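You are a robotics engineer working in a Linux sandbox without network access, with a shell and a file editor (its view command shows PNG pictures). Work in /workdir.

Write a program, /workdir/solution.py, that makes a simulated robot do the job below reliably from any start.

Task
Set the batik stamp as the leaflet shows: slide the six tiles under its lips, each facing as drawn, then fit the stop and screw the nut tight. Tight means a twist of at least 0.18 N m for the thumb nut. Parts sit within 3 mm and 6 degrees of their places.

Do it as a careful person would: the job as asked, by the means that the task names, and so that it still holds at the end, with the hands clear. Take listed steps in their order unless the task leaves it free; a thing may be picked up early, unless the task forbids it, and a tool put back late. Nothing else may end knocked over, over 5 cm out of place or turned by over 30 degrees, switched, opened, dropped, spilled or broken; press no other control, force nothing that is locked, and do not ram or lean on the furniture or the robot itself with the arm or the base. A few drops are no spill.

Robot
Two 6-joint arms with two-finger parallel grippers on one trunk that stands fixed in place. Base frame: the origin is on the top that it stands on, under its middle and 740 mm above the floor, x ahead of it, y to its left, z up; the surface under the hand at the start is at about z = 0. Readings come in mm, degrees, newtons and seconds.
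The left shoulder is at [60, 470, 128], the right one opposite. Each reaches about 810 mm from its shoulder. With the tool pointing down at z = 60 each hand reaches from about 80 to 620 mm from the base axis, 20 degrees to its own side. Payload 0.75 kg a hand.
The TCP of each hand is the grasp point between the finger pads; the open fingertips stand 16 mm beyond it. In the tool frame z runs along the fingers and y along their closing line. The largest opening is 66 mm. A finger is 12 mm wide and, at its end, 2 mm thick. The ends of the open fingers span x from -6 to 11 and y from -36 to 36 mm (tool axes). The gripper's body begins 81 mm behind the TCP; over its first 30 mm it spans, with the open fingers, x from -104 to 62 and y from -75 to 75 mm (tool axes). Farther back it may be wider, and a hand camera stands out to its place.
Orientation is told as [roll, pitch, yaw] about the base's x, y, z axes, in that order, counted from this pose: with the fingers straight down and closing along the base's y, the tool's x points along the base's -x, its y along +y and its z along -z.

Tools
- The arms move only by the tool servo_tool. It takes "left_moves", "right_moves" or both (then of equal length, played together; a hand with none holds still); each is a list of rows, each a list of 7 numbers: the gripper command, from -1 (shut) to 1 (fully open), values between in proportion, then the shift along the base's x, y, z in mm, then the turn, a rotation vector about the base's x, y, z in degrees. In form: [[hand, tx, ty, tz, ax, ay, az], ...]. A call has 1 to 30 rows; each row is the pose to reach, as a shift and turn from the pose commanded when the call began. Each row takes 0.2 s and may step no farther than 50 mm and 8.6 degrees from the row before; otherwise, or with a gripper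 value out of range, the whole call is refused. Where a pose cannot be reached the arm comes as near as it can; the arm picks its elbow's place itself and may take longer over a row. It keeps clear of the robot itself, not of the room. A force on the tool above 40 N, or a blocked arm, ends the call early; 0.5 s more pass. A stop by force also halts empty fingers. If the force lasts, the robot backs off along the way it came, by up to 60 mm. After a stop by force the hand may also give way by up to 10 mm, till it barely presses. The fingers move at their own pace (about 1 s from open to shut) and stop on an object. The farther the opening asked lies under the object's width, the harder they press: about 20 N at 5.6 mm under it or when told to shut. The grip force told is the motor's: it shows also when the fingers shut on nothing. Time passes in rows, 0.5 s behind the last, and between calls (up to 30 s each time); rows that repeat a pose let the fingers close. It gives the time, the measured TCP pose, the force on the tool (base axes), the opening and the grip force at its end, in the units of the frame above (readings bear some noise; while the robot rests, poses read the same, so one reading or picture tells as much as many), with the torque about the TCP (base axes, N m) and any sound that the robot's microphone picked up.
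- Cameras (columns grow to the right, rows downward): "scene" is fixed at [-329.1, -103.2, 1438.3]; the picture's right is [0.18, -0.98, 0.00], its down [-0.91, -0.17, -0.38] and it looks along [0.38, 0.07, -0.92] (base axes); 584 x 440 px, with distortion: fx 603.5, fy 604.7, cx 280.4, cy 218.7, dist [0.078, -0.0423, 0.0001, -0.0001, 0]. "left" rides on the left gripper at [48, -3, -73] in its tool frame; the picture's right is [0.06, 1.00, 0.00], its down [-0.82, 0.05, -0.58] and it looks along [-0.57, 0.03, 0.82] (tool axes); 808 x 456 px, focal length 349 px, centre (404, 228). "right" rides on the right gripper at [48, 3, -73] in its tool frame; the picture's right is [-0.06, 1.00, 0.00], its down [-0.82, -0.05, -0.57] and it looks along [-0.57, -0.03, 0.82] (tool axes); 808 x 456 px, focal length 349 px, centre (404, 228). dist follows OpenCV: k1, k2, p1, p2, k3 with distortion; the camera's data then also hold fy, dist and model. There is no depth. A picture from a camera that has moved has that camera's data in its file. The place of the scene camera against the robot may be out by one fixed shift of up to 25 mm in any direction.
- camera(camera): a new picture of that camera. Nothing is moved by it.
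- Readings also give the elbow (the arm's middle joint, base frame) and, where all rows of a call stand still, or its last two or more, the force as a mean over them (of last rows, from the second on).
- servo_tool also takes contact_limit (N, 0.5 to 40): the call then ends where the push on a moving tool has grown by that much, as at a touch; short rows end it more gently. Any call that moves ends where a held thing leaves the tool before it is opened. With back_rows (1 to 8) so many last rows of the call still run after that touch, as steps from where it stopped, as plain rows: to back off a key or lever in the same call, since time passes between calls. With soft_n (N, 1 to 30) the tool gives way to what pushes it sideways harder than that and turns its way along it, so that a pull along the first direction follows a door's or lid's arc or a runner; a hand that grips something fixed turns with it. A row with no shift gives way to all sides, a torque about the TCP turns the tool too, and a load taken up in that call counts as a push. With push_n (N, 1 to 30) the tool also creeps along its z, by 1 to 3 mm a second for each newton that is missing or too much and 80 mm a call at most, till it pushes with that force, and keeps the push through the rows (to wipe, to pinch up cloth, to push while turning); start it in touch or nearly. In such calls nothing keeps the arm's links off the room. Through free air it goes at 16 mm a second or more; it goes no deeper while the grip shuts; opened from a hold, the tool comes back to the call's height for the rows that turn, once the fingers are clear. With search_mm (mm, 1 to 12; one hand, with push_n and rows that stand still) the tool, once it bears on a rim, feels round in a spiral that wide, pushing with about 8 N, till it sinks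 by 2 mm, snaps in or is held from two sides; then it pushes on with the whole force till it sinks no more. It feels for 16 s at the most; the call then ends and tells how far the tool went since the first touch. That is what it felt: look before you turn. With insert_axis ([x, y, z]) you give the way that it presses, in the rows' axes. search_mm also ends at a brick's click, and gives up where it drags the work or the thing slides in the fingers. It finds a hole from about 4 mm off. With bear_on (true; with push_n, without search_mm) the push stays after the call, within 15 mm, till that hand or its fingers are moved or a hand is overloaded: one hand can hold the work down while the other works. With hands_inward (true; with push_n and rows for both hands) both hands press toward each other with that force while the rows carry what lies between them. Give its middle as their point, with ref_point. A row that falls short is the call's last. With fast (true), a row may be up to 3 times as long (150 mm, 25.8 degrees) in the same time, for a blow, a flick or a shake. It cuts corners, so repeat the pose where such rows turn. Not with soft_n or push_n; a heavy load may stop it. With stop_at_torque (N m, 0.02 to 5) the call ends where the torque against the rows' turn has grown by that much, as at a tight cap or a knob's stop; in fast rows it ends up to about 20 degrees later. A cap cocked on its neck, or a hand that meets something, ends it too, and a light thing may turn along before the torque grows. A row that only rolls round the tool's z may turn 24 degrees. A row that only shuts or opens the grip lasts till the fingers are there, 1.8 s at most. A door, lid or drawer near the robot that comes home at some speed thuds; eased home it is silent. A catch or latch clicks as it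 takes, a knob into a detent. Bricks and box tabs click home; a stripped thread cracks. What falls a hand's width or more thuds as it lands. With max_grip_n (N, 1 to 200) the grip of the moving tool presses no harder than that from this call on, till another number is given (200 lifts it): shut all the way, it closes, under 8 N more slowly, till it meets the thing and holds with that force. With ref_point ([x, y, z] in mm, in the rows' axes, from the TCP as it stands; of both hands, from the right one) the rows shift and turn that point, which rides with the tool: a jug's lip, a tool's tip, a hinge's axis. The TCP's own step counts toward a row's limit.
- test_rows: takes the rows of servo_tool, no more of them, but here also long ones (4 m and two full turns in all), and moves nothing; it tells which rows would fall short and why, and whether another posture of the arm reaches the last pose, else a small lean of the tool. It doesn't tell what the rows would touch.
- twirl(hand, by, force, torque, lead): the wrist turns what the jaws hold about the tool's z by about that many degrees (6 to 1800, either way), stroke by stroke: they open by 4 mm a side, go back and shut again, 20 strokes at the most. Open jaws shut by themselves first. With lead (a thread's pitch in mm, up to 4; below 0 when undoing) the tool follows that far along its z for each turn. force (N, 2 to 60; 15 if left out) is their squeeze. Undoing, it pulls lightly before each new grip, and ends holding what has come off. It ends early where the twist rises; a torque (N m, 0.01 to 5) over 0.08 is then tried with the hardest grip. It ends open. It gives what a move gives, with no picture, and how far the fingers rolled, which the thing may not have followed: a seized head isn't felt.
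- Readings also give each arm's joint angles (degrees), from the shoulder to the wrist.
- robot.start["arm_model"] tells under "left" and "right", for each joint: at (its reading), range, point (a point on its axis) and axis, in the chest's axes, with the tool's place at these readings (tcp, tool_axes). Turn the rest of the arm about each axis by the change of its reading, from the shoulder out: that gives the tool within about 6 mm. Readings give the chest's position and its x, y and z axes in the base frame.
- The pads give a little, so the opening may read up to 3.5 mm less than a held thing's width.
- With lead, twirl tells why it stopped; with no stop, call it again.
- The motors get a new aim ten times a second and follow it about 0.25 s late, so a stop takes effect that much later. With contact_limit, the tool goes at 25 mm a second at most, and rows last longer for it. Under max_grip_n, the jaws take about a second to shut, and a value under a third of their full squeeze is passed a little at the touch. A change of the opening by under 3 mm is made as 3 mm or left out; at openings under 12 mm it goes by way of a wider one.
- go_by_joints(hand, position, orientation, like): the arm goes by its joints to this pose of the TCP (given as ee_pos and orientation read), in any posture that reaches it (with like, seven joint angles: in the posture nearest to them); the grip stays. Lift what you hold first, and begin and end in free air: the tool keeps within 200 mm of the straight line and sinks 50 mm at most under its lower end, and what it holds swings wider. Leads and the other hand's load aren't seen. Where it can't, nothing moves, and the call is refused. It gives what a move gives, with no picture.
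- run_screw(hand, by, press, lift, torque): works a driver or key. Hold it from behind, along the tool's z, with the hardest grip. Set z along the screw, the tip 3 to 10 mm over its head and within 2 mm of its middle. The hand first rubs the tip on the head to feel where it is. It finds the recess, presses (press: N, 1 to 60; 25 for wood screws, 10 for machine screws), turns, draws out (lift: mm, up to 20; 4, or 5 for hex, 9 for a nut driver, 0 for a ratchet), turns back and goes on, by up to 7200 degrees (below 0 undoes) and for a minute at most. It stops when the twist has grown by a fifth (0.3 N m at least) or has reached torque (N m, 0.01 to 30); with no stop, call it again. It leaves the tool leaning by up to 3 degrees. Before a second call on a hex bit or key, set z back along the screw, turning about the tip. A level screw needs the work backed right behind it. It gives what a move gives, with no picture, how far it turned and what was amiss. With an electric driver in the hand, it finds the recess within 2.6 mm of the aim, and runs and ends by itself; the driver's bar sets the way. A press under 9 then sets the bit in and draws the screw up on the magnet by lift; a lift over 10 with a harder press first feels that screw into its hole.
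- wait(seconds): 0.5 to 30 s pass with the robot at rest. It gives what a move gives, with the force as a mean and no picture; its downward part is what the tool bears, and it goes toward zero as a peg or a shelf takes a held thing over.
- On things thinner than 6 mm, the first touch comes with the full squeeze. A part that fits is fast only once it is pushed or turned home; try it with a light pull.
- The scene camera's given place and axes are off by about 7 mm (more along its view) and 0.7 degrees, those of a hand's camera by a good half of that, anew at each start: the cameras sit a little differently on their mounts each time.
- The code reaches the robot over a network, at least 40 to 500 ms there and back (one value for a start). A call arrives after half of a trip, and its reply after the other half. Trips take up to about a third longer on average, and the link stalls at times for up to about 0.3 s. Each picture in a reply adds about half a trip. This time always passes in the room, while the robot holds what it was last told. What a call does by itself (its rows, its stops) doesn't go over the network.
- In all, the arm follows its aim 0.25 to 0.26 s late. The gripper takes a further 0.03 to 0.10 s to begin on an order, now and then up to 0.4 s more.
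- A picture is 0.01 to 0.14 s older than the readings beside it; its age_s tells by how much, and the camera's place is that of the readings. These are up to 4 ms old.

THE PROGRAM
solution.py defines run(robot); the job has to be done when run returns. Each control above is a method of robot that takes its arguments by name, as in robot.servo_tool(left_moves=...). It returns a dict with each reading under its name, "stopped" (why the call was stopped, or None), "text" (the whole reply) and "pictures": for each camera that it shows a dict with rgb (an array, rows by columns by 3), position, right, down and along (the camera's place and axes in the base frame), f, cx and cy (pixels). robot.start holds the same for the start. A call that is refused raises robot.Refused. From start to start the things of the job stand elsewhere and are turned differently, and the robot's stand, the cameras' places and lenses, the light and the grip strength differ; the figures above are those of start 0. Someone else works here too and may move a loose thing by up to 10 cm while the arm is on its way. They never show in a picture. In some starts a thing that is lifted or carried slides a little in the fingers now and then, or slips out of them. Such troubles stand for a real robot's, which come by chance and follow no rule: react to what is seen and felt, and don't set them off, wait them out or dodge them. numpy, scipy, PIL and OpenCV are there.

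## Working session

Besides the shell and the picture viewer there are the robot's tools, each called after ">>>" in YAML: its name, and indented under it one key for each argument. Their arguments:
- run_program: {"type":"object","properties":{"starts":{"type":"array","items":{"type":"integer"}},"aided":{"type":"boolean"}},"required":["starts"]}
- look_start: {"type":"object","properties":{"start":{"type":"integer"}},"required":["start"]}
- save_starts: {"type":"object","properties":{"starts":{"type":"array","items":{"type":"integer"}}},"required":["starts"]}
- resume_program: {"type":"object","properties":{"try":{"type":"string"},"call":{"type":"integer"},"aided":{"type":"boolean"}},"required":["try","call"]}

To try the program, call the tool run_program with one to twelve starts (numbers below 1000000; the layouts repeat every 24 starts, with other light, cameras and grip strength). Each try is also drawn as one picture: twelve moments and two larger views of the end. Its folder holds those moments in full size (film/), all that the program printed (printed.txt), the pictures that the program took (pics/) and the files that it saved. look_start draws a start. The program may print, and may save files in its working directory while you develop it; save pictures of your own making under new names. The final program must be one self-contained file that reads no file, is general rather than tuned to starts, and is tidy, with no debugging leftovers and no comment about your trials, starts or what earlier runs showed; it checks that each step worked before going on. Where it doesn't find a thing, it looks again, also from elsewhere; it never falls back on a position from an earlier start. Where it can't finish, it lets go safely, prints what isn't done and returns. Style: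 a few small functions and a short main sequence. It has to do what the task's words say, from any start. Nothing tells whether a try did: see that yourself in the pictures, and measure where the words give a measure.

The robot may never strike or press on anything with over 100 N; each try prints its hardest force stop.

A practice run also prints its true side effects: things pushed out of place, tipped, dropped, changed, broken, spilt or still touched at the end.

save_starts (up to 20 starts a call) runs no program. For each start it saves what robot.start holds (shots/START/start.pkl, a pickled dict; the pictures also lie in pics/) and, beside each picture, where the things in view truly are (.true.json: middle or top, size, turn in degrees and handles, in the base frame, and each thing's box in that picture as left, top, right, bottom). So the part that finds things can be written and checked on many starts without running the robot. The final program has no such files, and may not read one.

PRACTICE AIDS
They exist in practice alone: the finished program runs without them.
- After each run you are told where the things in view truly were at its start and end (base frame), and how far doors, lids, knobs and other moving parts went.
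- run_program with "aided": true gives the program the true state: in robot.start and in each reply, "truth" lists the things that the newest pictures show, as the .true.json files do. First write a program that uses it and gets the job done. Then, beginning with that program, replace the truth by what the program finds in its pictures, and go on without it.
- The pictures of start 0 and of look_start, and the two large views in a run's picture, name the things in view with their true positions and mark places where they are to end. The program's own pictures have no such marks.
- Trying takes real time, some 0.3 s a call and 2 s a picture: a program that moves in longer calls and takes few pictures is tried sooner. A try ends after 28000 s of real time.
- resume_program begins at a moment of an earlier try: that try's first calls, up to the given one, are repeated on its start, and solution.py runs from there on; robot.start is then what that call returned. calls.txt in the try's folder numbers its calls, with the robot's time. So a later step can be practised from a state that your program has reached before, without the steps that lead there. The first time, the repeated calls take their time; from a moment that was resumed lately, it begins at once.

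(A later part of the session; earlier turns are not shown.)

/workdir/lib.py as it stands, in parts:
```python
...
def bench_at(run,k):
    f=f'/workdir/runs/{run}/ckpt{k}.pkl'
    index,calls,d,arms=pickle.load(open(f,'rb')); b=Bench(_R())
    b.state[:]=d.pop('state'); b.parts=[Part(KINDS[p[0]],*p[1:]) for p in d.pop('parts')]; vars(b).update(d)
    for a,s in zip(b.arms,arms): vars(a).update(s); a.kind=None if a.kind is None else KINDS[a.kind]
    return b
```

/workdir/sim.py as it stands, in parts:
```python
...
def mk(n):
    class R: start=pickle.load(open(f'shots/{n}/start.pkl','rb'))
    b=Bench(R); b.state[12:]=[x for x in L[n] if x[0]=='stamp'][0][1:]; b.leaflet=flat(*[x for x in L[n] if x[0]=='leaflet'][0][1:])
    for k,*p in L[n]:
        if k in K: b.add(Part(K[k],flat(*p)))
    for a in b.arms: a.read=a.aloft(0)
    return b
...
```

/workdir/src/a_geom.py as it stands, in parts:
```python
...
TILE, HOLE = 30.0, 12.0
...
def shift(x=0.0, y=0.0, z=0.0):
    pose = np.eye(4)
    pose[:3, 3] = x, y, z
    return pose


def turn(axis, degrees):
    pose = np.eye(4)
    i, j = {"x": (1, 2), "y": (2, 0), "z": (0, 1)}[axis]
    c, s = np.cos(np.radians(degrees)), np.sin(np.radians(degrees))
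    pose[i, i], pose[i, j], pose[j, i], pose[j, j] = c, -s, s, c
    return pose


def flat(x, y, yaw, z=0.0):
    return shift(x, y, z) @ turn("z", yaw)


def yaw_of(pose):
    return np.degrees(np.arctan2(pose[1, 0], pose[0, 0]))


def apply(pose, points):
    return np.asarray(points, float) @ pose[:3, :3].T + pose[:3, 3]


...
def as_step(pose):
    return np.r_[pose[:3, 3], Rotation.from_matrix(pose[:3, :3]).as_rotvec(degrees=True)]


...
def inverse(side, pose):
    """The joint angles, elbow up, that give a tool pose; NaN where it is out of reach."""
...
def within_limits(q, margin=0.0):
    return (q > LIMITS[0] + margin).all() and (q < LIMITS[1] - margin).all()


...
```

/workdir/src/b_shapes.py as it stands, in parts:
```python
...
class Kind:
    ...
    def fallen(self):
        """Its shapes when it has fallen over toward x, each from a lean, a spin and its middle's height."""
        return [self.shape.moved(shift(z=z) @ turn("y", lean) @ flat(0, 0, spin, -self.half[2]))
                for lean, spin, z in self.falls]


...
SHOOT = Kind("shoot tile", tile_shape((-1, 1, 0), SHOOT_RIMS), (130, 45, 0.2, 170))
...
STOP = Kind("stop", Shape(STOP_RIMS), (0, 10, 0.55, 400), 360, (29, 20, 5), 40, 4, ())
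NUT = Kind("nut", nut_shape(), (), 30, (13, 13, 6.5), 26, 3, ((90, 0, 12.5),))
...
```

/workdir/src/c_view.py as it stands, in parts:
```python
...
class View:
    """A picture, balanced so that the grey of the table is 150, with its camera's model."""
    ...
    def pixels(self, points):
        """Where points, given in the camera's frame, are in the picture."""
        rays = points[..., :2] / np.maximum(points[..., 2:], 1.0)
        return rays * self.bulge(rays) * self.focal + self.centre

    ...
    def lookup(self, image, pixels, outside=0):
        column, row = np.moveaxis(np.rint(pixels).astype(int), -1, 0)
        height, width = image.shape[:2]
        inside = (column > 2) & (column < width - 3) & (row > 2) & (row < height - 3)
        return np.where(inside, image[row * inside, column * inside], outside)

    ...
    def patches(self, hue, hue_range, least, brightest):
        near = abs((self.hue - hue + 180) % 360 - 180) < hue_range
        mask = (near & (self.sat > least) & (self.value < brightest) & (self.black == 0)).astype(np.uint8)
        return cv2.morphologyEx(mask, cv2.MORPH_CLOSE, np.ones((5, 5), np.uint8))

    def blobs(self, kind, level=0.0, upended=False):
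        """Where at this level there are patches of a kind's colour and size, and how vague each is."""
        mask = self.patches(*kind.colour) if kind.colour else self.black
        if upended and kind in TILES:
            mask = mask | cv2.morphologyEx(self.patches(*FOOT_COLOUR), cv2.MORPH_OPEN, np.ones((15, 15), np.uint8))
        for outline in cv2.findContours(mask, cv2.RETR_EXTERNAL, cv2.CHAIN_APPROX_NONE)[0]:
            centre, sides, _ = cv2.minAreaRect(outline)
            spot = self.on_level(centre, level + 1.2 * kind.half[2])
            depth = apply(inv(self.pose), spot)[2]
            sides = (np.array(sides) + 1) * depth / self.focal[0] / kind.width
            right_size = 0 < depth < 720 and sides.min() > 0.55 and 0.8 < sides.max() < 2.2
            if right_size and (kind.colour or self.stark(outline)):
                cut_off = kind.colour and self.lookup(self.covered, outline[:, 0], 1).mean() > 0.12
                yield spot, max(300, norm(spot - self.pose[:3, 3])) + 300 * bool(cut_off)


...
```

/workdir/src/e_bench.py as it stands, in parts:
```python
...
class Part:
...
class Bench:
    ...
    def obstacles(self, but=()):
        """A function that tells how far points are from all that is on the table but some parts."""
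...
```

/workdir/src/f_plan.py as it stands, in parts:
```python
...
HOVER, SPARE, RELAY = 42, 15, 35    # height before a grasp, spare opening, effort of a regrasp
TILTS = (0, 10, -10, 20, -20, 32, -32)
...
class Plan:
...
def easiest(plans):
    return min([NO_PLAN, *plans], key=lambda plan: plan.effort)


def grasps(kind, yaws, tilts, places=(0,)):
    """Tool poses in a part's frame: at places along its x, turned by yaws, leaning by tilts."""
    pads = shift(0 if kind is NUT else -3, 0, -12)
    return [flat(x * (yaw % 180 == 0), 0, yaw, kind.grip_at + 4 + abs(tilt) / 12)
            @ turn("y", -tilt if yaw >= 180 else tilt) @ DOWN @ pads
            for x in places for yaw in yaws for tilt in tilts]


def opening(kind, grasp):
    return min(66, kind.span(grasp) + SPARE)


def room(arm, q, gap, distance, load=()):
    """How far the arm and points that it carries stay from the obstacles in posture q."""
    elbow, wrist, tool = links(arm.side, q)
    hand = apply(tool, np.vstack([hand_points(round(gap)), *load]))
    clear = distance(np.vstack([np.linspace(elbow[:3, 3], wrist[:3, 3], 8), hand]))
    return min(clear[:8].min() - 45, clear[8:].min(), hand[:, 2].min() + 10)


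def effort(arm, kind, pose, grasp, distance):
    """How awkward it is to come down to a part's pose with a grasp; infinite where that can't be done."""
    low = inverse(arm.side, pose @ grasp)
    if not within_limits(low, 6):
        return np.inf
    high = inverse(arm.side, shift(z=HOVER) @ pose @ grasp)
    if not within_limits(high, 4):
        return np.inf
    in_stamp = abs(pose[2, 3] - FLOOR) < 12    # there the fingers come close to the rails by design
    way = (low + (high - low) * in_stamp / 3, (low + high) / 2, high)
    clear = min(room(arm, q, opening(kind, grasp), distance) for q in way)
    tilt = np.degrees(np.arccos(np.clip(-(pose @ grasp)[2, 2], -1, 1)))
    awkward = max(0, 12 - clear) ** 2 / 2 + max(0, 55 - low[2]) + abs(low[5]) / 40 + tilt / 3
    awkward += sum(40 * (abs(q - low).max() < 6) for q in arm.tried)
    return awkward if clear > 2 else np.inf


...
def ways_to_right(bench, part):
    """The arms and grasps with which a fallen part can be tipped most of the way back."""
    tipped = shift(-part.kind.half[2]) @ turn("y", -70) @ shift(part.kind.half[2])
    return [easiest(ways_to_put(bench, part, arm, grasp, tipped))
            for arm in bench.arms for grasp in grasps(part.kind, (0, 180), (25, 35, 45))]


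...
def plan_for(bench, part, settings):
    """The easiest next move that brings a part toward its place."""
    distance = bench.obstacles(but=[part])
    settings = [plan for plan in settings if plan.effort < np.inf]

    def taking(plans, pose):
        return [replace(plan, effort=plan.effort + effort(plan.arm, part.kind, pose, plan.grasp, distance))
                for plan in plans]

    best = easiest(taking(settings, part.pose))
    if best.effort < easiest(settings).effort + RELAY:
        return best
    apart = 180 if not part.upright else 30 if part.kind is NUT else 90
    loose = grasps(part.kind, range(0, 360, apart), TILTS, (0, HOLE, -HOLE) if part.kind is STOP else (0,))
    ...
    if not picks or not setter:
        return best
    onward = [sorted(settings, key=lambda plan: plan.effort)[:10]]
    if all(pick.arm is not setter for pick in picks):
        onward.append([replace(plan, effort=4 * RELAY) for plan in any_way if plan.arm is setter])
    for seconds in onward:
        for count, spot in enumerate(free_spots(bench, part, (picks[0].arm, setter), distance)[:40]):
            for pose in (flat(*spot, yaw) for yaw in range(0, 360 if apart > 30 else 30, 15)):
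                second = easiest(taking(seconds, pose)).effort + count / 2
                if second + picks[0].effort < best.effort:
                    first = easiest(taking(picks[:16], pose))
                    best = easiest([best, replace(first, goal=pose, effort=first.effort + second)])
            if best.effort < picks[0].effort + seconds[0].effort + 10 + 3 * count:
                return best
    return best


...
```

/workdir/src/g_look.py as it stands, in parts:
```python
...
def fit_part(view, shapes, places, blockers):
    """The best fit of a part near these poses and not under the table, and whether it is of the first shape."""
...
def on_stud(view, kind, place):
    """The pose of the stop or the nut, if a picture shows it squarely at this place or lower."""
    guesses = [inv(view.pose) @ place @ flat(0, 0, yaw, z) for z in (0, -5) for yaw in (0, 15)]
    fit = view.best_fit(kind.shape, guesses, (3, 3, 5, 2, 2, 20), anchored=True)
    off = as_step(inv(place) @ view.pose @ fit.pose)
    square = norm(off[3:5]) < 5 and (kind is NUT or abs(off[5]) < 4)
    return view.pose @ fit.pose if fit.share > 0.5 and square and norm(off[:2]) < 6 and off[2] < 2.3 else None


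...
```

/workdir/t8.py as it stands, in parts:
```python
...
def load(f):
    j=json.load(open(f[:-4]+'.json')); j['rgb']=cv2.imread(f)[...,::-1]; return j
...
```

View /workdir/v/a.png

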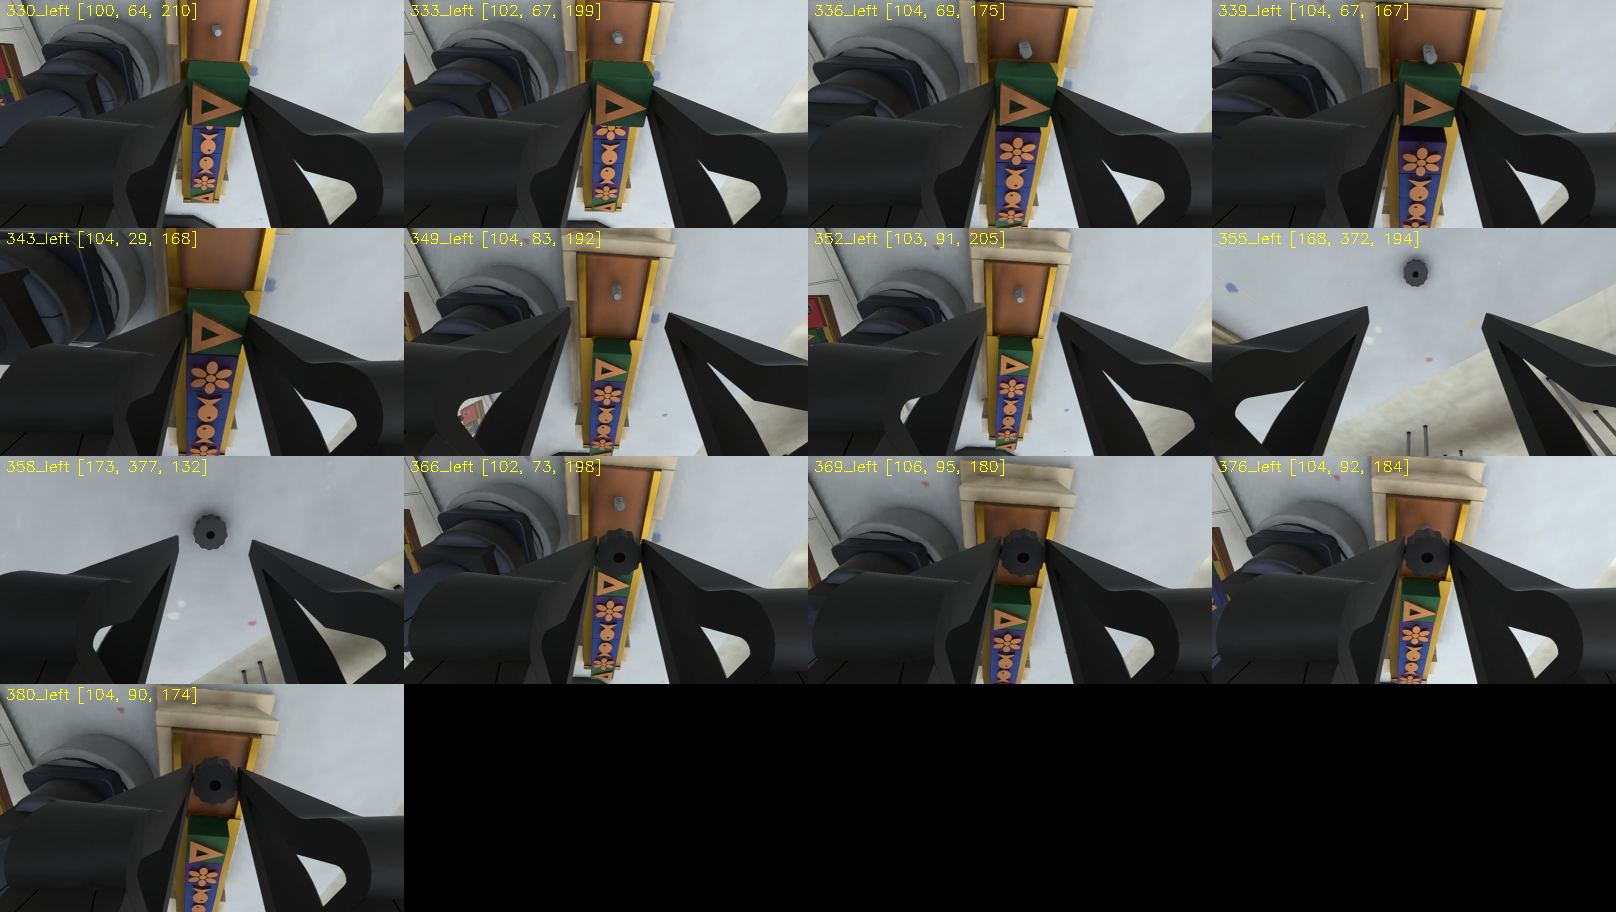

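```bash
cd /workdir; python - <<'E'
import cv2,numpy as np,json,glob
d='runs/037_start174/pics/'
fs=sorted(glob.glob(d+'*.png'),key=lambda f:int(f[len(d):].split('_')[0])); print(len(fs))
ims=[]
for f in fs:
    im=cv2.imread(f); im=cv2.resize(im,(202,114),interpolation=cv2.INTER_AREA)
    j=json.load(open(f[:-4]+'.json'))
    cv2.putText(im,f[len(d):-4][:6]+' '+','.join(map(str,np.round(j['position']).astype(int).tolist())),(2,110),0,0.4,(0,255,255),1)
    ims.append(im)
for k in range(3):
    p=ims[24+k*96:24+(k+1)*96]
    if not p: break
    while len(p)%8: p.append(p[0]*0)
    cv2.imwrite(f'v/b{k}.png',np.vstack([np.hstack(p[i:i+8]) for i in range(0,len(p),8)]))
E
grep -n "can't be grasped" -B25 runs/035_start150/trace.txt | cut -c1-220 | head -60; grep "= survey" runs/035_start150/trace.txt
```

```text
177
10- 13    22   fit stamp <fit 587 0.98> [   7.5   -3.6    1.8    0.7   -0.2 -179.7]
11- 14    25   move 1 [-54.77 -13.50   9.10  -0.15   3.82  -0.34] short [ 0.93  0.62 -0.67 -0.16  0.18  0.36] play [0.20 0.40 0.46 0.21 0.28 0.10]
12- 15    30   move 1 [-86.15  28.59 -23.91   0.11  -5.28   0.15] short [ 1.59 -0.35 -0.95 -0.28 -0.21  1.24] play [0.20 0.84 0.33 0.13 0.70 0.50]
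13- 17    31   fit stamp <fit 569 0.95> [  9.8  -2.3  -7.2  -4.7   2.1 178.0]
14- 18    35   move 1 [ 57.72 -28.32  21.94   1.98   7.51   0.35] short [-1.12  0.33  0.98  0.06 -0.41 -0.50] play [0.20 0.84 0.33 0.16 0.70 0.30]
15- 19    38   move 1 [28.88  0.33  0.98  0.06 -0.41 -0.50] short [-0.90 -0.48 -0.03 -0.03  0.33 -0.90] play [0.20 0.65 0.32 0.14 0.57 0.50]
16- 22    42   move 1 [-33.84  -0.36  -0.01  -0.04   0.29  -0.94] short [ 0.35  0.67 -0.10  0.20  0.22  0.05] play [0.20 0.38 0.32 0.06 0.66 0.48]
17- 25    46   move 1 [-32.57   0.42  -0.09   0.10   0.26  -0.02] short [ 0.88 -0.42  0.10 -0.06 -0.42  0.54] play [0.20 0.24 0.28 0.06 0.49 0.48]
18- 28    49   move 1 [-32.10  -0.44   0.13  -0.06  -0.43   0.56] short [-0.13  0.32 -0.38 -0.12  0.36 -0.17] play [0.20 0.24 0.13 0.11 0.35 0.41]
19- 31    53   move 1 [-33.13   0.31  -0.36  -0.12   0.34  -0.17] short [ 0.42 -0.17 -0.28  0.07 -0.09  0.85] play [0.20 0.24 0.24 0.08 0.31 0.07]
20- 34    59   move 1 [102.41  -0.15  -0.23   0.06  -0.06   0.74] short [-1.34  0.08  0.33 -0.06  0.41 -1.15] play [0.20 0.24 0.12 0.06 0.15 0.07]
21- 35    61   move 1 [-28.93   1.62  -1.28  -0.30  -0.39   0.75] short [-0.27 -0.63  0.92  0.04 -0.05  0.05] play [0.20 0.24 0.12 0.20 0.30 0.12]
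22- 38    65   move 1 [32.83 -0.61  0.91 -0.07 -0.06  0.10] short [-0.14 -0.45  0.55  0.16  0.25 -0.38] play [0.20 0.42 0.34 0.13 0.20 0.07]
23- 41    69   move 1 [32.84 -0.44  0.54  0.16  0.24 -0.39] short [-0.27  0.51 -0.73 -0.18  0.07 -0.24] play [0.20 0.24 0.12 0.06 0.23 0.17]
24- 44    73   move 1 [32.74  0.48 -0.69 -0.18  0.07 -0.23] short [-0.20 -0.35 -0.16  0.03 -0.25 -0.38] play [0.20 0.24 0.18 0.06 0.13 0.33]
25- 47    76   move 1 [32.80 -0.30 -0.14  0.03 -0.21 -0.39] short [ 0.39  0.30  0.21 -0.30  0.13  0.47] play [0.20 0.24 0.12 0.06 0.10 0.14]
26- 50    82   move 1 [-101.61    0.30    0.24   -0.30    0.11    0.47] short [-0.10 -0.48  0.13  0.14 -0.40 -0.14] play [0.20 0.24 0.17 0.06 0.10 0.08]
27- 50    82  = survey [  0.1  -0.7   0.8  -2.1  -2.6   0.8  -0.1  -1.1   0.7   0.3   1.1  -0.4 143.0 -51.0 268.7] leaflet [ 420.0 -141.7    0.0   -0.0   -0.0  -93.3] <flower tile [192.8 150.2   0.0] 0> <shoot tile [235.
28- 50    82  CKPT 1
29- 50    82  set_tile  shoot tile 0
30- 52    92    move 2 [  0.00  44.95 -15.16  -0.00 -29.79   0.00] short [-0.47  0.54 -0.99  0.02  0.80 -0.09] play [0.20 0.24 0.17 0.06 0.10 0.08]
31- 54    93     fit shoot tile <fit 134 0.83> [ -0.2  -1.8   5.0  -0.1   0.1 -35.6]
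32- 54    93    = measure <shoot tile [211.3  -2.7   1.2] -35>
33- 54    93   = find <shoot tile [211.3  -2.7   1.2] -35>
34- 54    93   = plan_for <None gNone to None False inf>
35: 54    93  set_tile RAISED Failed("the shoot tile can't be grasped")
 50    82  = survey [  0.1  -0.7   0.8  -2.1  -2.6   0.8  -0.1  -1.1   0.7   0.3   1.1  -0.4 143.0 -51.0 268.7] leaflet [ 420.0 -141.7    0.0   -0.0   -0.0  -93.3] <flower tile [192.8 150.2   0.0] 0> <shoot tile [235.4 223.3   0.0] 0> <fish tile [113.5 123.1   0.0] 0> <flower tile [ 191.3 -401.1    0.0] 0> <shoot tile [219.3  -8.7   0.0] 0> <fish tile [ 108.3 -307.3    0.0] 0> <nut [  81.5 -214.7    0.0] 0> <stop [  23.9 -315.8    0.0] 0>
```

View /workdir/v/b0.png

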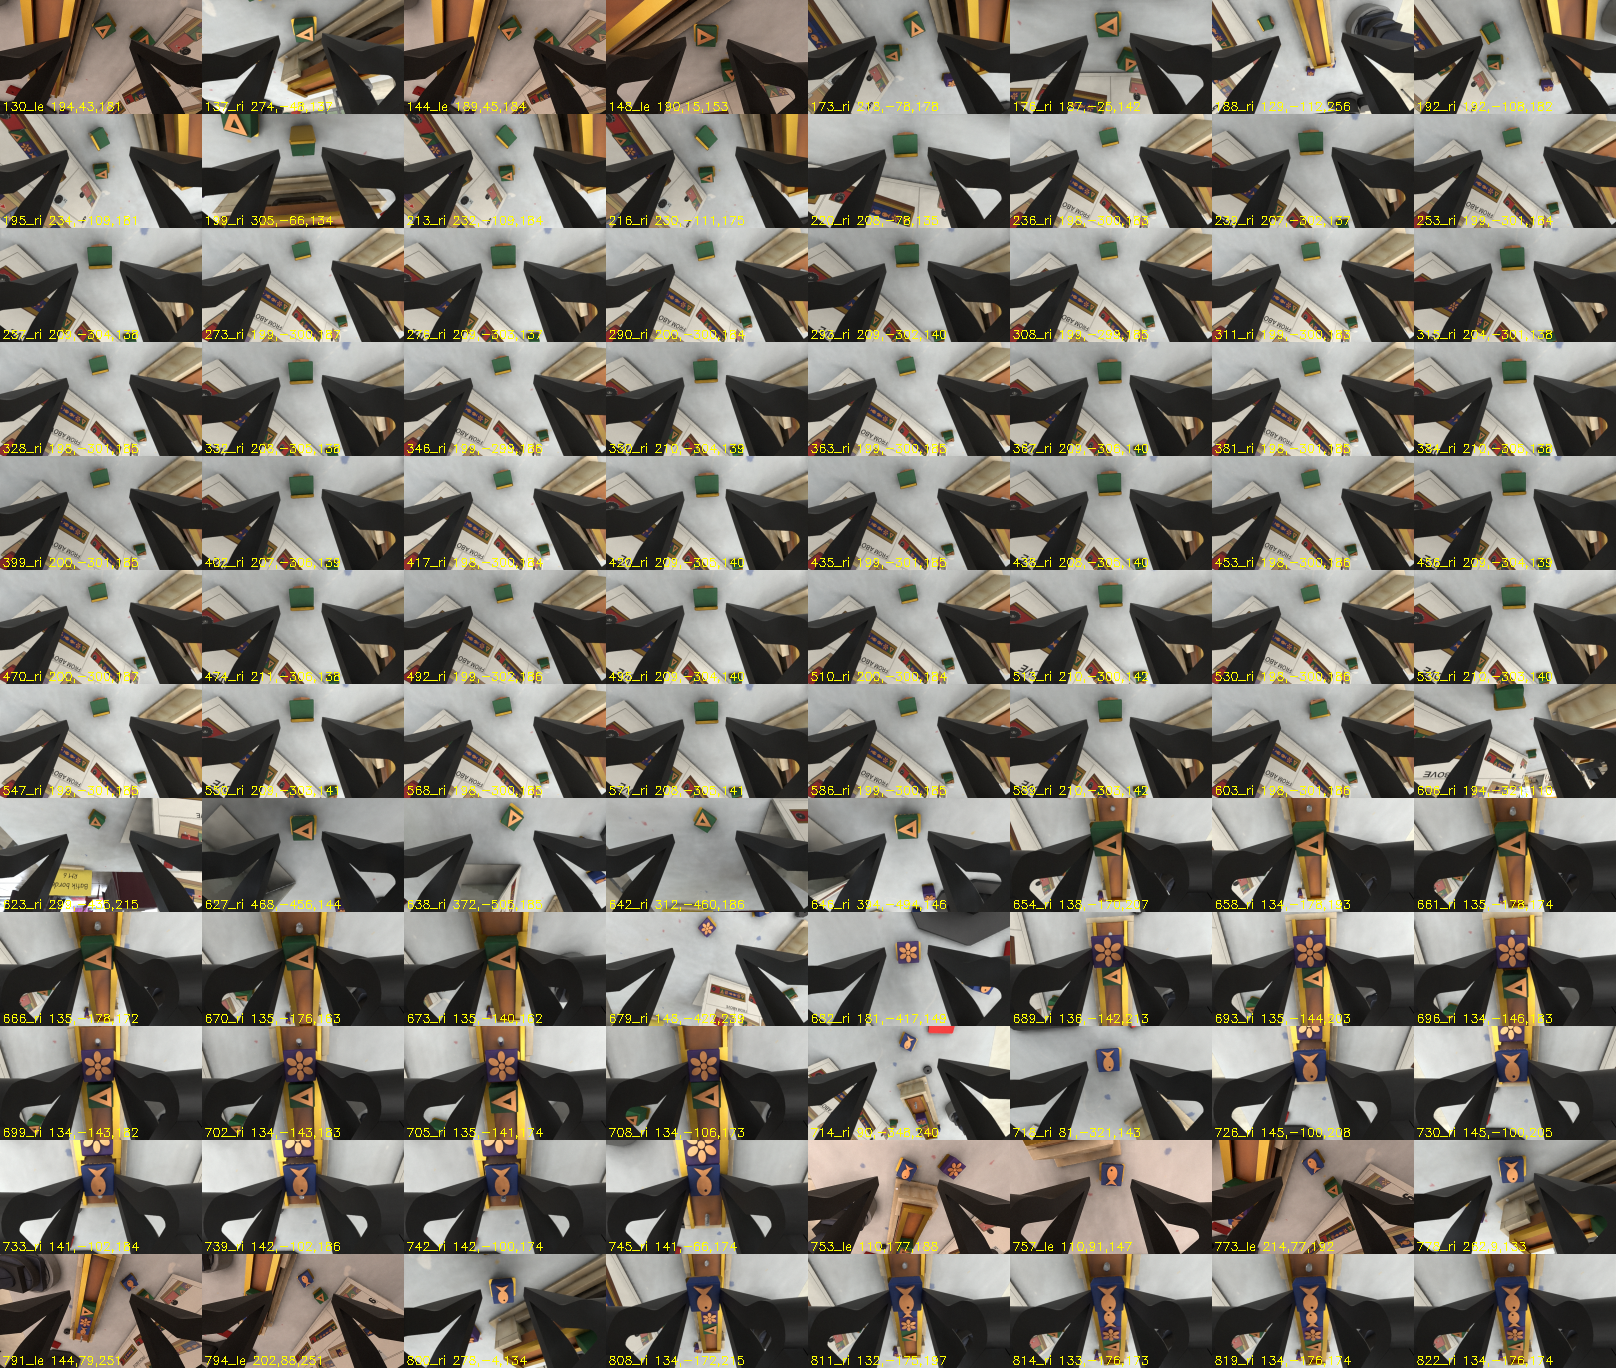

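View /workdir/v/b1.png

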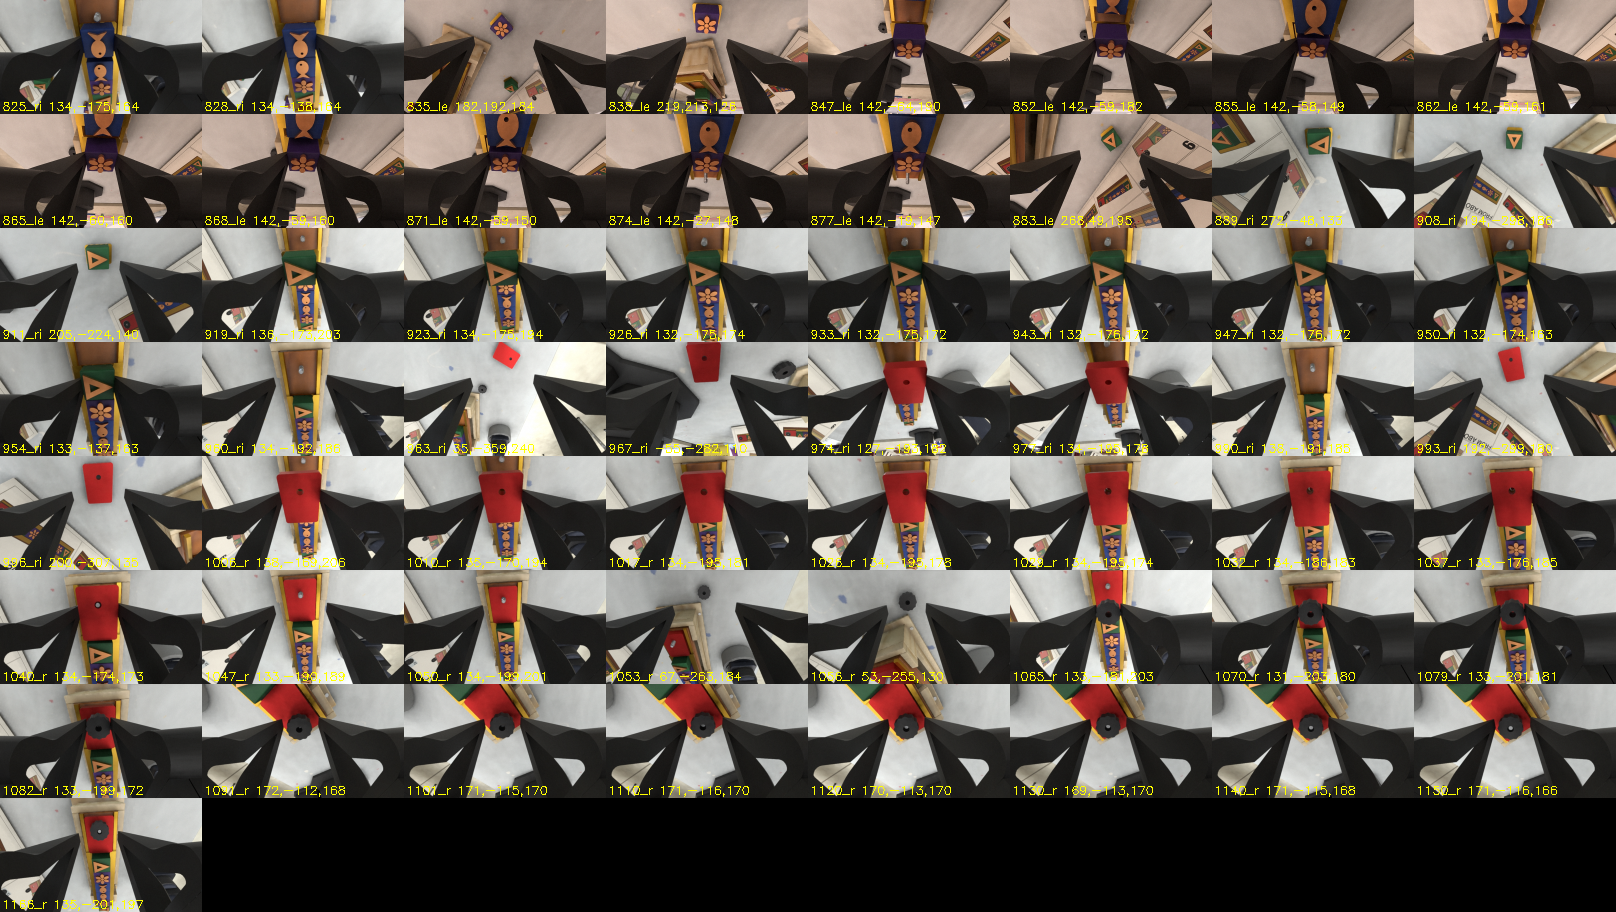

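```bash
cd /workdir; cat > t30.py <<'E'
from lib import *
def pic(run,name):
    d=f'runs/{run}/pics/{name}'; p=json.load(open(d+'.json')); p['rgb']=cv2.imread(d+'.png')[...,::-1]; return View(p)
b=bench_at('035_start150',1)
b.parts=[p for p in b.parts if p.kind is not SHOOT]+[Part(SHOOT,shift(270,0))]
for name in ('236_right','253_right','273_right','603_right'):
    v=pic('037_start174',name)
    spot=min((s for s,_ in v.blobs(SHOOT,0,True)),key=lambda s:norm(s-v.pose[:3,3]))
    fit,up=fit_part(v,[SHOOT.shape]+SHOOT.fallen(),[flat(*spot[:2],y) for y in range(0,360,30)],[])
    pose=v.pose@fit.pose; print(name,as_step(pose),up,fit.share)
    part=Part(SHOOT,flat(*pose[:2,3],yaw_of(pose)),upright=up); b.parts.append(part)
    S=ways_to_right(b,part); dist=b.obstacles(but=[part])
    for s in S:
        if s.effort<np.inf: print('   ',s.arm.side,as_step(turn('y',180)@s.grasp)[3:],f'{s.effort:.0f}',f'{effort(s.arm,SHOOT,part.pose,s.grasp,dist):.0f}',inverse(s.arm.side,part.pose@s.grasp))
    p=plan_for(b,part,S); print('  plan',p.arm.side,as_step(p.goal),p.effort)
    b.parts.remove(part)
E
python t30.py; cat sim.py | head -60
```

```text
236_right [ 230.96 -271.15   -3.26   -0.00   -0.05 -120.98] False 0.8333333333333334
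    left [  0.00  25.00   0.00] 18 inf [ nan  nan  nan  nan  nan  nan]
    left [  0.00  35.00   0.00] 14 inf [ nan  nan  nan  nan  nan  nan]
    left [  0.00  45.00   0.00] 9 inf [ nan  nan  nan  nan  nan  nan]
    left [ -38.96   -0.00 -175.73] 16 inf [ nan  nan  nan  nan  nan  nan]
    left [ -54.13   -0.00 -171.67] 13 inf [ nan  nan  nan  nan  nan  nan]
    left [ -68.88   -0.00 -166.30] 9 inf [ nan  nan  nan  nan  nan  nan]
    right [  0.00  25.00   0.00] 20 inf [ 44.13 -16.49 154.77  20.00  18.51 147.41]
    right [  0.00  35.00   0.00] 15 inf [ 40.83 -18.26 161.71  74.37  10.71  90.83]
    right [  0.00  45.00   0.00] 9 inf [ 36.50 -15.83 168.12 132.65  21.61  28.92]
    right [ -38.96   -0.00 -175.73] 16 9 [ 44.58 -15.98 153.60  18.86  19.03 -31.03]
    right [ -54.13   -0.00 -171.67] 13 inf [ 41.43 -18.24 160.60  68.80  10.71 -83.02]
    right [ -68.88   -0.00 -166.30] 10 inf [  37.28  -16.69  167.13  130.35   20.10 -147.88]
  plan right [ 230.00 -279.54   13.63   54.34  -54.34   77.60] 25.174220875707825
253_right [ 231.97 -272.06   -3.75   -0.02   -0.09 -120.80] False 0.8333333333333334
    left [  0.00  25.00   0.00] 18 inf [ nan  nan  nan  nan  nan  nan]
    left [  0.00  35.00   0.00] 14 inf [ nan  nan  nan  nan  nan  nan]
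    left [  0.00  45.00   0.00] 9 inf [ nan  nan  nan  nan  nan  nan]
    left [ -38.96   -0.00 -175.73] 16 inf [ nan  nan  nan  nan  nan  nan]
    left [ -54.13   -0.00 -171.67] 13 inf [ nan  nan  nan  nan  nan  nan]
    left [ -68.88   -0.00 -166.30] 9 inf [ nan  nan  nan  nan  nan  nan]
    right [  0.00  25.00   0.00] 20 inf [ 43.58 -16.45 154.74  20.82  18.67 145.98]
    right [  0.00  35.00   0.00] 15 inf [ 40.13 -18.20 161.66  74.46  11.21  90.02]
    right [  0.00  45.00   0.00] 9 inf [ 35.62 -15.72 168.03 130.92  21.99  29.78]
    right [ -38.96   -0.00 -175.73] 16 9 [ 44.06 -15.95 153.57  19.64  19.18 -32.41]
    right [ -54.13   -0.00 -171.67] 13 inf [ 40.76 -18.17 160.55  69.15  11.19 -84.06]
    right [ -68.88   -0.00 -166.30] 10 inf [  36.43  -16.59  167.05  128.62   20.51 -146.99]
  plan right [ 230.00 -279.54   13.63   54.34  -54.34   77.60] 25.20875442696057
273_right [ 231.46 -270.71   -2.64    0.01   -0.01 -119.81] False 0.8125
    left [  0.00  25.00   0.00] 18 inf [ nan  nan  nan  nan  nan  nan]
    left [  0.00  35.00   0.00] 14 inf [ nan  nan  nan  nan  nan  nan]
    left [  0.00  45.00   0.00] 9 inf [ nan  nan  nan  nan  nan  nan]
    left [ -38.96   -0.00 -175.73] 16 inf [ nan  nan  nan  nan  nan  nan]
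    left [ -54.13   -0.00 -171.67] 13 inf [ nan  nan  nan  nan  nan  nan]
    left [ -68.88   -0.00 -166.30] 9 inf [ nan  nan  nan  nan  nan  nan]
    right [  0.00  25.00   0.00] 20 inf [ 43.51 -16.24 154.56  21.99  18.90 143.90]
    right [  0.00  35.00   0.00] 15 inf [ 39.87 -17.93 161.44  74.68  11.92  88.77]
    right [  0.00  45.00   0.00] 9 inf [ 35.12 -15.41 167.77 128.62  22.55  30.83]
    right [ -38.96   -0.00 -175.73] 16 9 [ 44.02 -15.75 153.40  20.76  19.40 -34.41]
    right [ -54.13   -0.00 -171.67] 13 inf [ 40.53 -17.91 160.34  69.70  11.87 -85.61]
    right [ -68.88   -0.00 -166.30] 10 inf [  35.97  -16.27  166.79  126.34   21.11 -145.90]
  plan right [ 230.00 -279.54   13.63   54.34  -54.34   77.60] 25.258758938250708
603_right [ 224.60 -254.72   -5.39   -0.59    7.79 -119.68] False 0.7642276422764228
    left [  0.00  25.00   0.00] 18 inf [ nan  nan  nan  nan  nan  nan]
    left [  0.00  35.00   0.00] 14 inf [ nan  nan  nan  nan  nan  nan]
    left [  0.00  45.00   0.00] 9 inf [ nan  nan  nan  nan  nan  nan]
    left [ -38.96   -0.00 -175.73] 16 inf [ nan  nan  nan  nan  nan  nan]
    left [ -54.13   -0.00 -171.67] 13 inf [ nan  nan  nan  nan  nan  nan]
    left [ -68.88   -0.00 -166.30] 9 inf [ nan  nan  nan  nan  nan  nan]
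    right [  0.00  25.00   0.00] 20 inf [ 48.80 -14.86 153.33  15.81  17.58 154.69]
    right [  0.00  35.00   0.00] 15 inf [ 46.42 -16.64 160.39  75.52   8.01  93.41]
    right [  0.00  45.00   0.00] 9 inf [ 43.33 -14.41 166.91 143.47  19.95  22.87]
    right [ -38.96   -0.00 -175.73] 16 inf [ 49.13 -14.36 152.15  14.84  18.18 -24.04]
    right [ -54.13   -0.00 -171.67] 13 inf [ 46.85 -16.61 159.26  67.97   8.11 -78.62]
    right [ -68.88   -0.00 -166.30] 10 inf [  43.89  -15.21  165.90  141.39   18.36 -154.40]
  plan right [ 230.00 -270.00    0.00   -0.00   -0.00 -120.00] 60.66130567309874
# offline planner test on the true layouts
from lib import *
import time,sys
L=pickle.load(open('layouts.pkl','rb')); K={k.name.split()[0]:k for k in KINDS}
def mk(n):
    class R: start=pickle.load(open(f'shots/{n}/start.pkl','rb'))
    b=Bench(R); b.state[12:]=[x for x in L[n] if x[0]=='stamp'][0][1:]; b.leaflet=flat(*[x for x in L[n] if x[0]=='leaflet'][0][1:])
    for k,*p in L[n]:
        if k in K: b.add(Part(K[k],flat(*p)))
    for a in b.arms: a.read=a.aloft(0)
    return b
def desc(p):
    g=p.grasp; return f"{p.arm.side[0]}{'' if p.final else '>(%d,%d)'%tuple(p.goal[:2,3])}"+(f't{np.degrees(np.arccos(-g[2,2])):.0f}' if g[2,2]>-.999 else '')+f':{p.effort:.0f}'
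def test(n,rng=None,routes=False):
    b=mk(n); o=[]; t0=time.time()
    if rng is not None:
        for p in b.parts: p.pose=p.pose@turn('z',rng.uniform(0,360))
    for kind,place in [(k,flat(ENTRY,0,y,FLOOR)) for k,y in DESIGN]+[(STOP,shift(STUD-HOLE,0,FLOOR)),(NUT,shift(STUD,0,THREAD_TOP))]:
        st=ways_to_set(b,kind,place); s=kind.name[:2]+' '
        if easiest(st) is NO_PLAN: o.append(s+'NOSET'); continue
        part=min([p for p in b.parts if p.kind is kind],key=lambda p:p.apart(SHOULDER[easiest(st).arm.side]))
        for _ in range(4):
            p=plan_for(b,part,st)
            if p.effort==np.inf: s+='FAIL'; break
            s+=desc(p)+' '
            if routes:
                a=p.arm; a.jaw=opening(kind,p.grasp)/33-1; a.gap=kind.width
                for tgt,hold in((shift(z=HOVER)@part.pose@p.grasp,0),(shift(z=HOVER if not p.final else 33)@(b.stamp if p.final else np.eye(4))@p.goal@p.grasp,1)):
                    if hold: b.parts.remove(part); a.kind,a.held,a.jaw=kind,inv(p.grasp),-1
                    r=route(b,a,a.posture(tgt)); d=b.obstacles()
                    c=min(room(a,q,a.gap,d) for u,w in zip([a.q,*r],r) for q in between(a.side,u,w,20)); z=max(forward(a.side,q)[2,3] for q in r)
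                    s+=f'[{c:.0f},z{z:.0f}]'; a.read=r[-1]
                b.parts.append(part); a.kind=a.held=None
            if p.final and kind is NUT:
                a=p.arm; a.read=a.posture(b.stamp@shift(z=-5)@p.goal@p.grasp); s+=f' roll {a.q[5]:.0f} in {free_roll(b,a,-1):.0f}..{free_roll(b,a,1):.0f}'
            if p.final: break
            part.pose=p.goal
        b.parts.remove(part); b.tiles_set+=kind not in(STOP,NUT); o.append(s)
    print(n,f'{time.time()-t0:.0f}s','| '.join(o),flush=True)
if __name__=='__main__':
    for n in (map(int,sys.argv[2:]) if sys.argv[2:] else range(24)): test(n,routes=sys.argv[1]=='r')
```

```bash
cd /workdir; python - <<'E'
def sub(f,a,b):
    s=open(f).read(); assert s.count(a)==1,(f,a,s.count(a)); open(f,'w').write(s.replace(a,b))
sub('src/f_plan.py','def effort(arm, kind, pose, grasp, distance):','def effort(arm, kind, pose, grasp, distance, margin=6):')
sub('src/f_plan.py','if not within_limits(low, 6):','if not within_limits(low, margin):')
sub('src/f_plan.py','if not within_limits(high, 4):','if not within_limits(high, margin - 2):')
sub('src/f_plan.py','''    """The easiest next move that brings a part toward its place."""
''','''    """The easiest next move that brings a part toward its place.

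    A part never comes to rest quite as planned, so a regrasp keeps farther from the joints' limits.
    """
''')
sub('src/f_plan.py','''    def taking(plans, pose):
        return [replace(plan, effort=plan.effort + effort(plan.arm, part.kind, pose, plan.grasp, distance))
''','''    def taking(plans, pose, margin=6):
        return [replace(plan, effort=plan.effort + effort(plan.arm, part.kind, pose, plan.grasp, distance, margin))
''')
sub('src/f_plan.py','second = easiest(taking(seconds, pose)).effort','second = easiest(taking(seconds, pose, margin=11)).effort')
sub('src/c_view.py','''    def blobs(self, kind, level=0.0, upended=False):
        """Where at this level there are patches of a kind's colour and size, and how vague each is."""
        mask = self.patches(*kind.colour) if kind.colour else self.black
''','''    def coloured(self, kind):
        return self.patches(*kind.colour) if kind.colour else self.black

    def blobs(self, kind, level=0.0, upended=False):
        """Where at this level there are patches of a kind's colour and size, and how vague each is."""
        mask = self.coloured(kind)
''')
sub('src/g_look.py','''    """The pose of the stop or the nut, if a picture shows it squarely at this place or lower."""
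''','''    """The pose of the stop or the nut, if a picture shows its outline and colour squarely at this place or lower."""
''')
sub('src/g_look.py','''    off = as_step(inv(place) @ view.pose @ fit.pose)
    square = norm(off[3:5]) < 5 and (kind is NUT or abs(off[5]) < 4)
    return view.pose @ fit.pose if fit.share > 0.5 and square and norm(off[:2]) < 6 and off[2] < 2.3 else None
''','''    top = np.multiply(list(itertools.product(np.linspace(-0.6, 0.6, 5), (-0.6, 0.6), (2,))), kind.half)
    there = fit.share > 0.5 and view.lookup(view.coloured(kind), view.pixels(apply(fit.pose, top))).mean() > 0.5
    off = as_step(inv(place) @ view.pose @ fit.pose)
    square = norm(off[3:5]) < 5 and (kind is NUT or abs(off[5]) < 4)
    return view.pose @ fit.pose if there and square and norm(off[:2]) < 6 and off[2] < 2.3 else None
''')
E
python t30.py | grep -A0 "plan\|_right"
cat > t31.py <<'E'
from sim import *
# best clearance of any grasp, for every part in every layout (true poses, others still in place)
for n in range(24):
    b=mk(n); o=[]
    for part in b.parts:
        d=b.obstacles(but=[part]); best=-9
        for arm in b.arms:
            for g in grasps(part.kind,range(0,360,30 if part.kind is NUT else 90),TILTS,(0,HOLE,-HOLE) if part.kind is STOP else (0,)):
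                lo=inverse(arm.side,part.pose@g); hi=inverse(arm.side,shift(z=HOVER)@part.pose@g)
                if within_limits(lo,6) and within_limits(hi,4): best=max(best,min(room(arm,q,opening(part.kind,g),d) for q in(lo,(lo+hi)/2,hi)))
        if best<12: o.append(f'{part.kind.name} {part.pose[:2,3]} {best:.1f}')
    print(n,o)
E
python t31.py; grep -n "plan_for\|= find" runs/035_start150/trace.txt | cut -c1-200
```

```text
236_right [ 230.96 -271.15   -3.26   -0.00   -0.05 -120.98] False 0.8333333333333334
--
  plan right [ 230.00 -279.54   13.63   54.34  -54.34   77.60] 25.174220875707825
253_right [ 231.97 -272.06   -3.75   -0.02   -0.09 -120.80] False 0.8333333333333334
--
  plan right [ 230.00 -279.54   13.63   54.34  -54.34   77.60] 25.20875442696057
273_right [ 231.46 -270.71   -2.64    0.01   -0.01 -119.81] False 0.8125
--
  plan right [ 230.00 -279.54   13.63   54.34  -54.34   77.60] 25.258758938250708
603_right [ 224.60 -254.72   -5.39   -0.59    7.79 -119.68] False 0.7642276422764228
--
  plan right [ 230.00 -270.00    0.00   -0.00   -0.00 -105.00] 61.87395399457928
0 []
1 []
2 []
3 []
4 []
5 []
6 ['shoot tile [213.00  -3.00] 6.7']
7 []
8 []
9 ['stop [233.00 -69.00] 9.4']
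10 []
11 []
12 []
13 []
14 ['shoot tile [ 56.00  80.00] 8.1']
15 []
16 []
17 []
18 []
19 []
20 []
21 []
22 ['stop [ 221.00 -117.00] 9.5']
23 []
33: 54    93   = find <shoot tile [211.3  -2.7   1.2] -35>
34: 54    93   = plan_for <None gNone to None False inf>
44: 63   109   = find <shoot tile [233.8 224.9   0.7] 6>
45: 63   109   = plan_for <left g[  0.9   0.0  29.2   0.0 170.0   0.0] to [260.0 -60.0   0.0   0.0   0.0 -75.0] False 45>
67: 79   137   = find <shoot tile [265.4 -66.7   2.3] -75>
68: 79   137   = plan_for <right g[  -3.0    0.0   28.0 -180.0    0.0    0.0] to [83.0  0.0 67.0  0.0  0.0  0.0] True 2>
131:115   194   = find <flower tile [ 191.9 -403.6   -2.0] 65>
132:115   194   = plan_for <right g[   6.9    0.0   27.9   -0.0 -160.0   -0.0] to [ 83.0   0.0  67.0   0.0   0.0 180.0] True 43>
184:145   239   = find <fish tile [ 108.5 -306.1   -0.5] 44>
185:145   239   = plan_for <right g[   5.0    0.0   28.1   -0.0 -170.0   -0.0] to [83.0  0.0 67.0  0.0  0.0  0.0] True 55>
244:180   296   = find <fish tile [114.2 119.2   0.5] -105>
245:180   296   = plan_for <left g[ -1.3   0.0  30.0   0.0 160.0   0.0] to [260.0  60.0   0.0   0.0   0.0 -60.0] False 81>
269:198   328   = find <fish tile [263.4  56.3   1.2] -61>
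270:198   328   = plan_for <right g[  3.0   0.0  28.0   0.0 180.0   0.0] to [ 83.0   0.0  67.0   0.0   0.0 180.0] True 30>
335:240   402   = find <flower tile [197.7 142.8   0.1] 70>
336:240   402   = plan_for <left g[   1.3   -0.0   30.0 -177.3    0.0   31.3] to [ 83.0   0.0  67.0   0.0   0.0 180.0] True 58>
409:284   472   = find <flower tile [261.1 150.4   0.2] 120>
410:284   472   = plan_for <left g[  -3.0    0.0   28.0 -180.0    0.0    0.0] to [260.0  60.0   0.0   0.0   0.0 120.0] False 67>
433:301   499   = find <flower tile [261.6  59.8   0.5] 119>
434:301   499   = plan_for <right g[  -3.0    0.0   28.0 -180.0    0.0    0.0] to [83.0  0.0 67.0  0.0  0.0  0.0] True 31>
461:324   545   = find <flower tile [249.8  61.7   0.3] 114>
462:324   545   = plan_for <right g[  -3.0    0.0   28.0 -180.0    0.0    0.0] to [83.0  0.0 67.0  0.0  0.0  0.0] True 30>
516:358   604   = find <shoot tile [218.0  -4.7   4.4] -35>
517:358   604   = plan_for <right g[   5.0    0.0   28.1   -0.0 -170.0   -0.0] to [ 83.0   0.0  67.0   0.0   0.0 180.0] True 45>
591:403   674   = find <stop [  22.2 -313.7   -1.7] 158>
592:403   674   = plan_for <right g[  13.3   -0.0   22.0 -177.3    0.0   31.3] to [93.0  0.0 67.0  0.0  0.0  0.0] True 28>
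656:446   743   = find <stop [ 202.1 -296.7   -0.0] -120>
657:446   743   = plan_for <right g[   3.0    0.0   20.0 -180.0    0.0    0.0] to [93.0  0.0 67.0  0.0  0.0  0.0] True 2>
727:489   801   = find <nut [  80.2 -214.0    1.2] 4>
728:489   801   = plan_for <right g[ -0.0  -0.0  19.0 -90.0 155.9   0.0] to [105.0   0.0  81.5   0.0   0.0 120.0] True 3>
```

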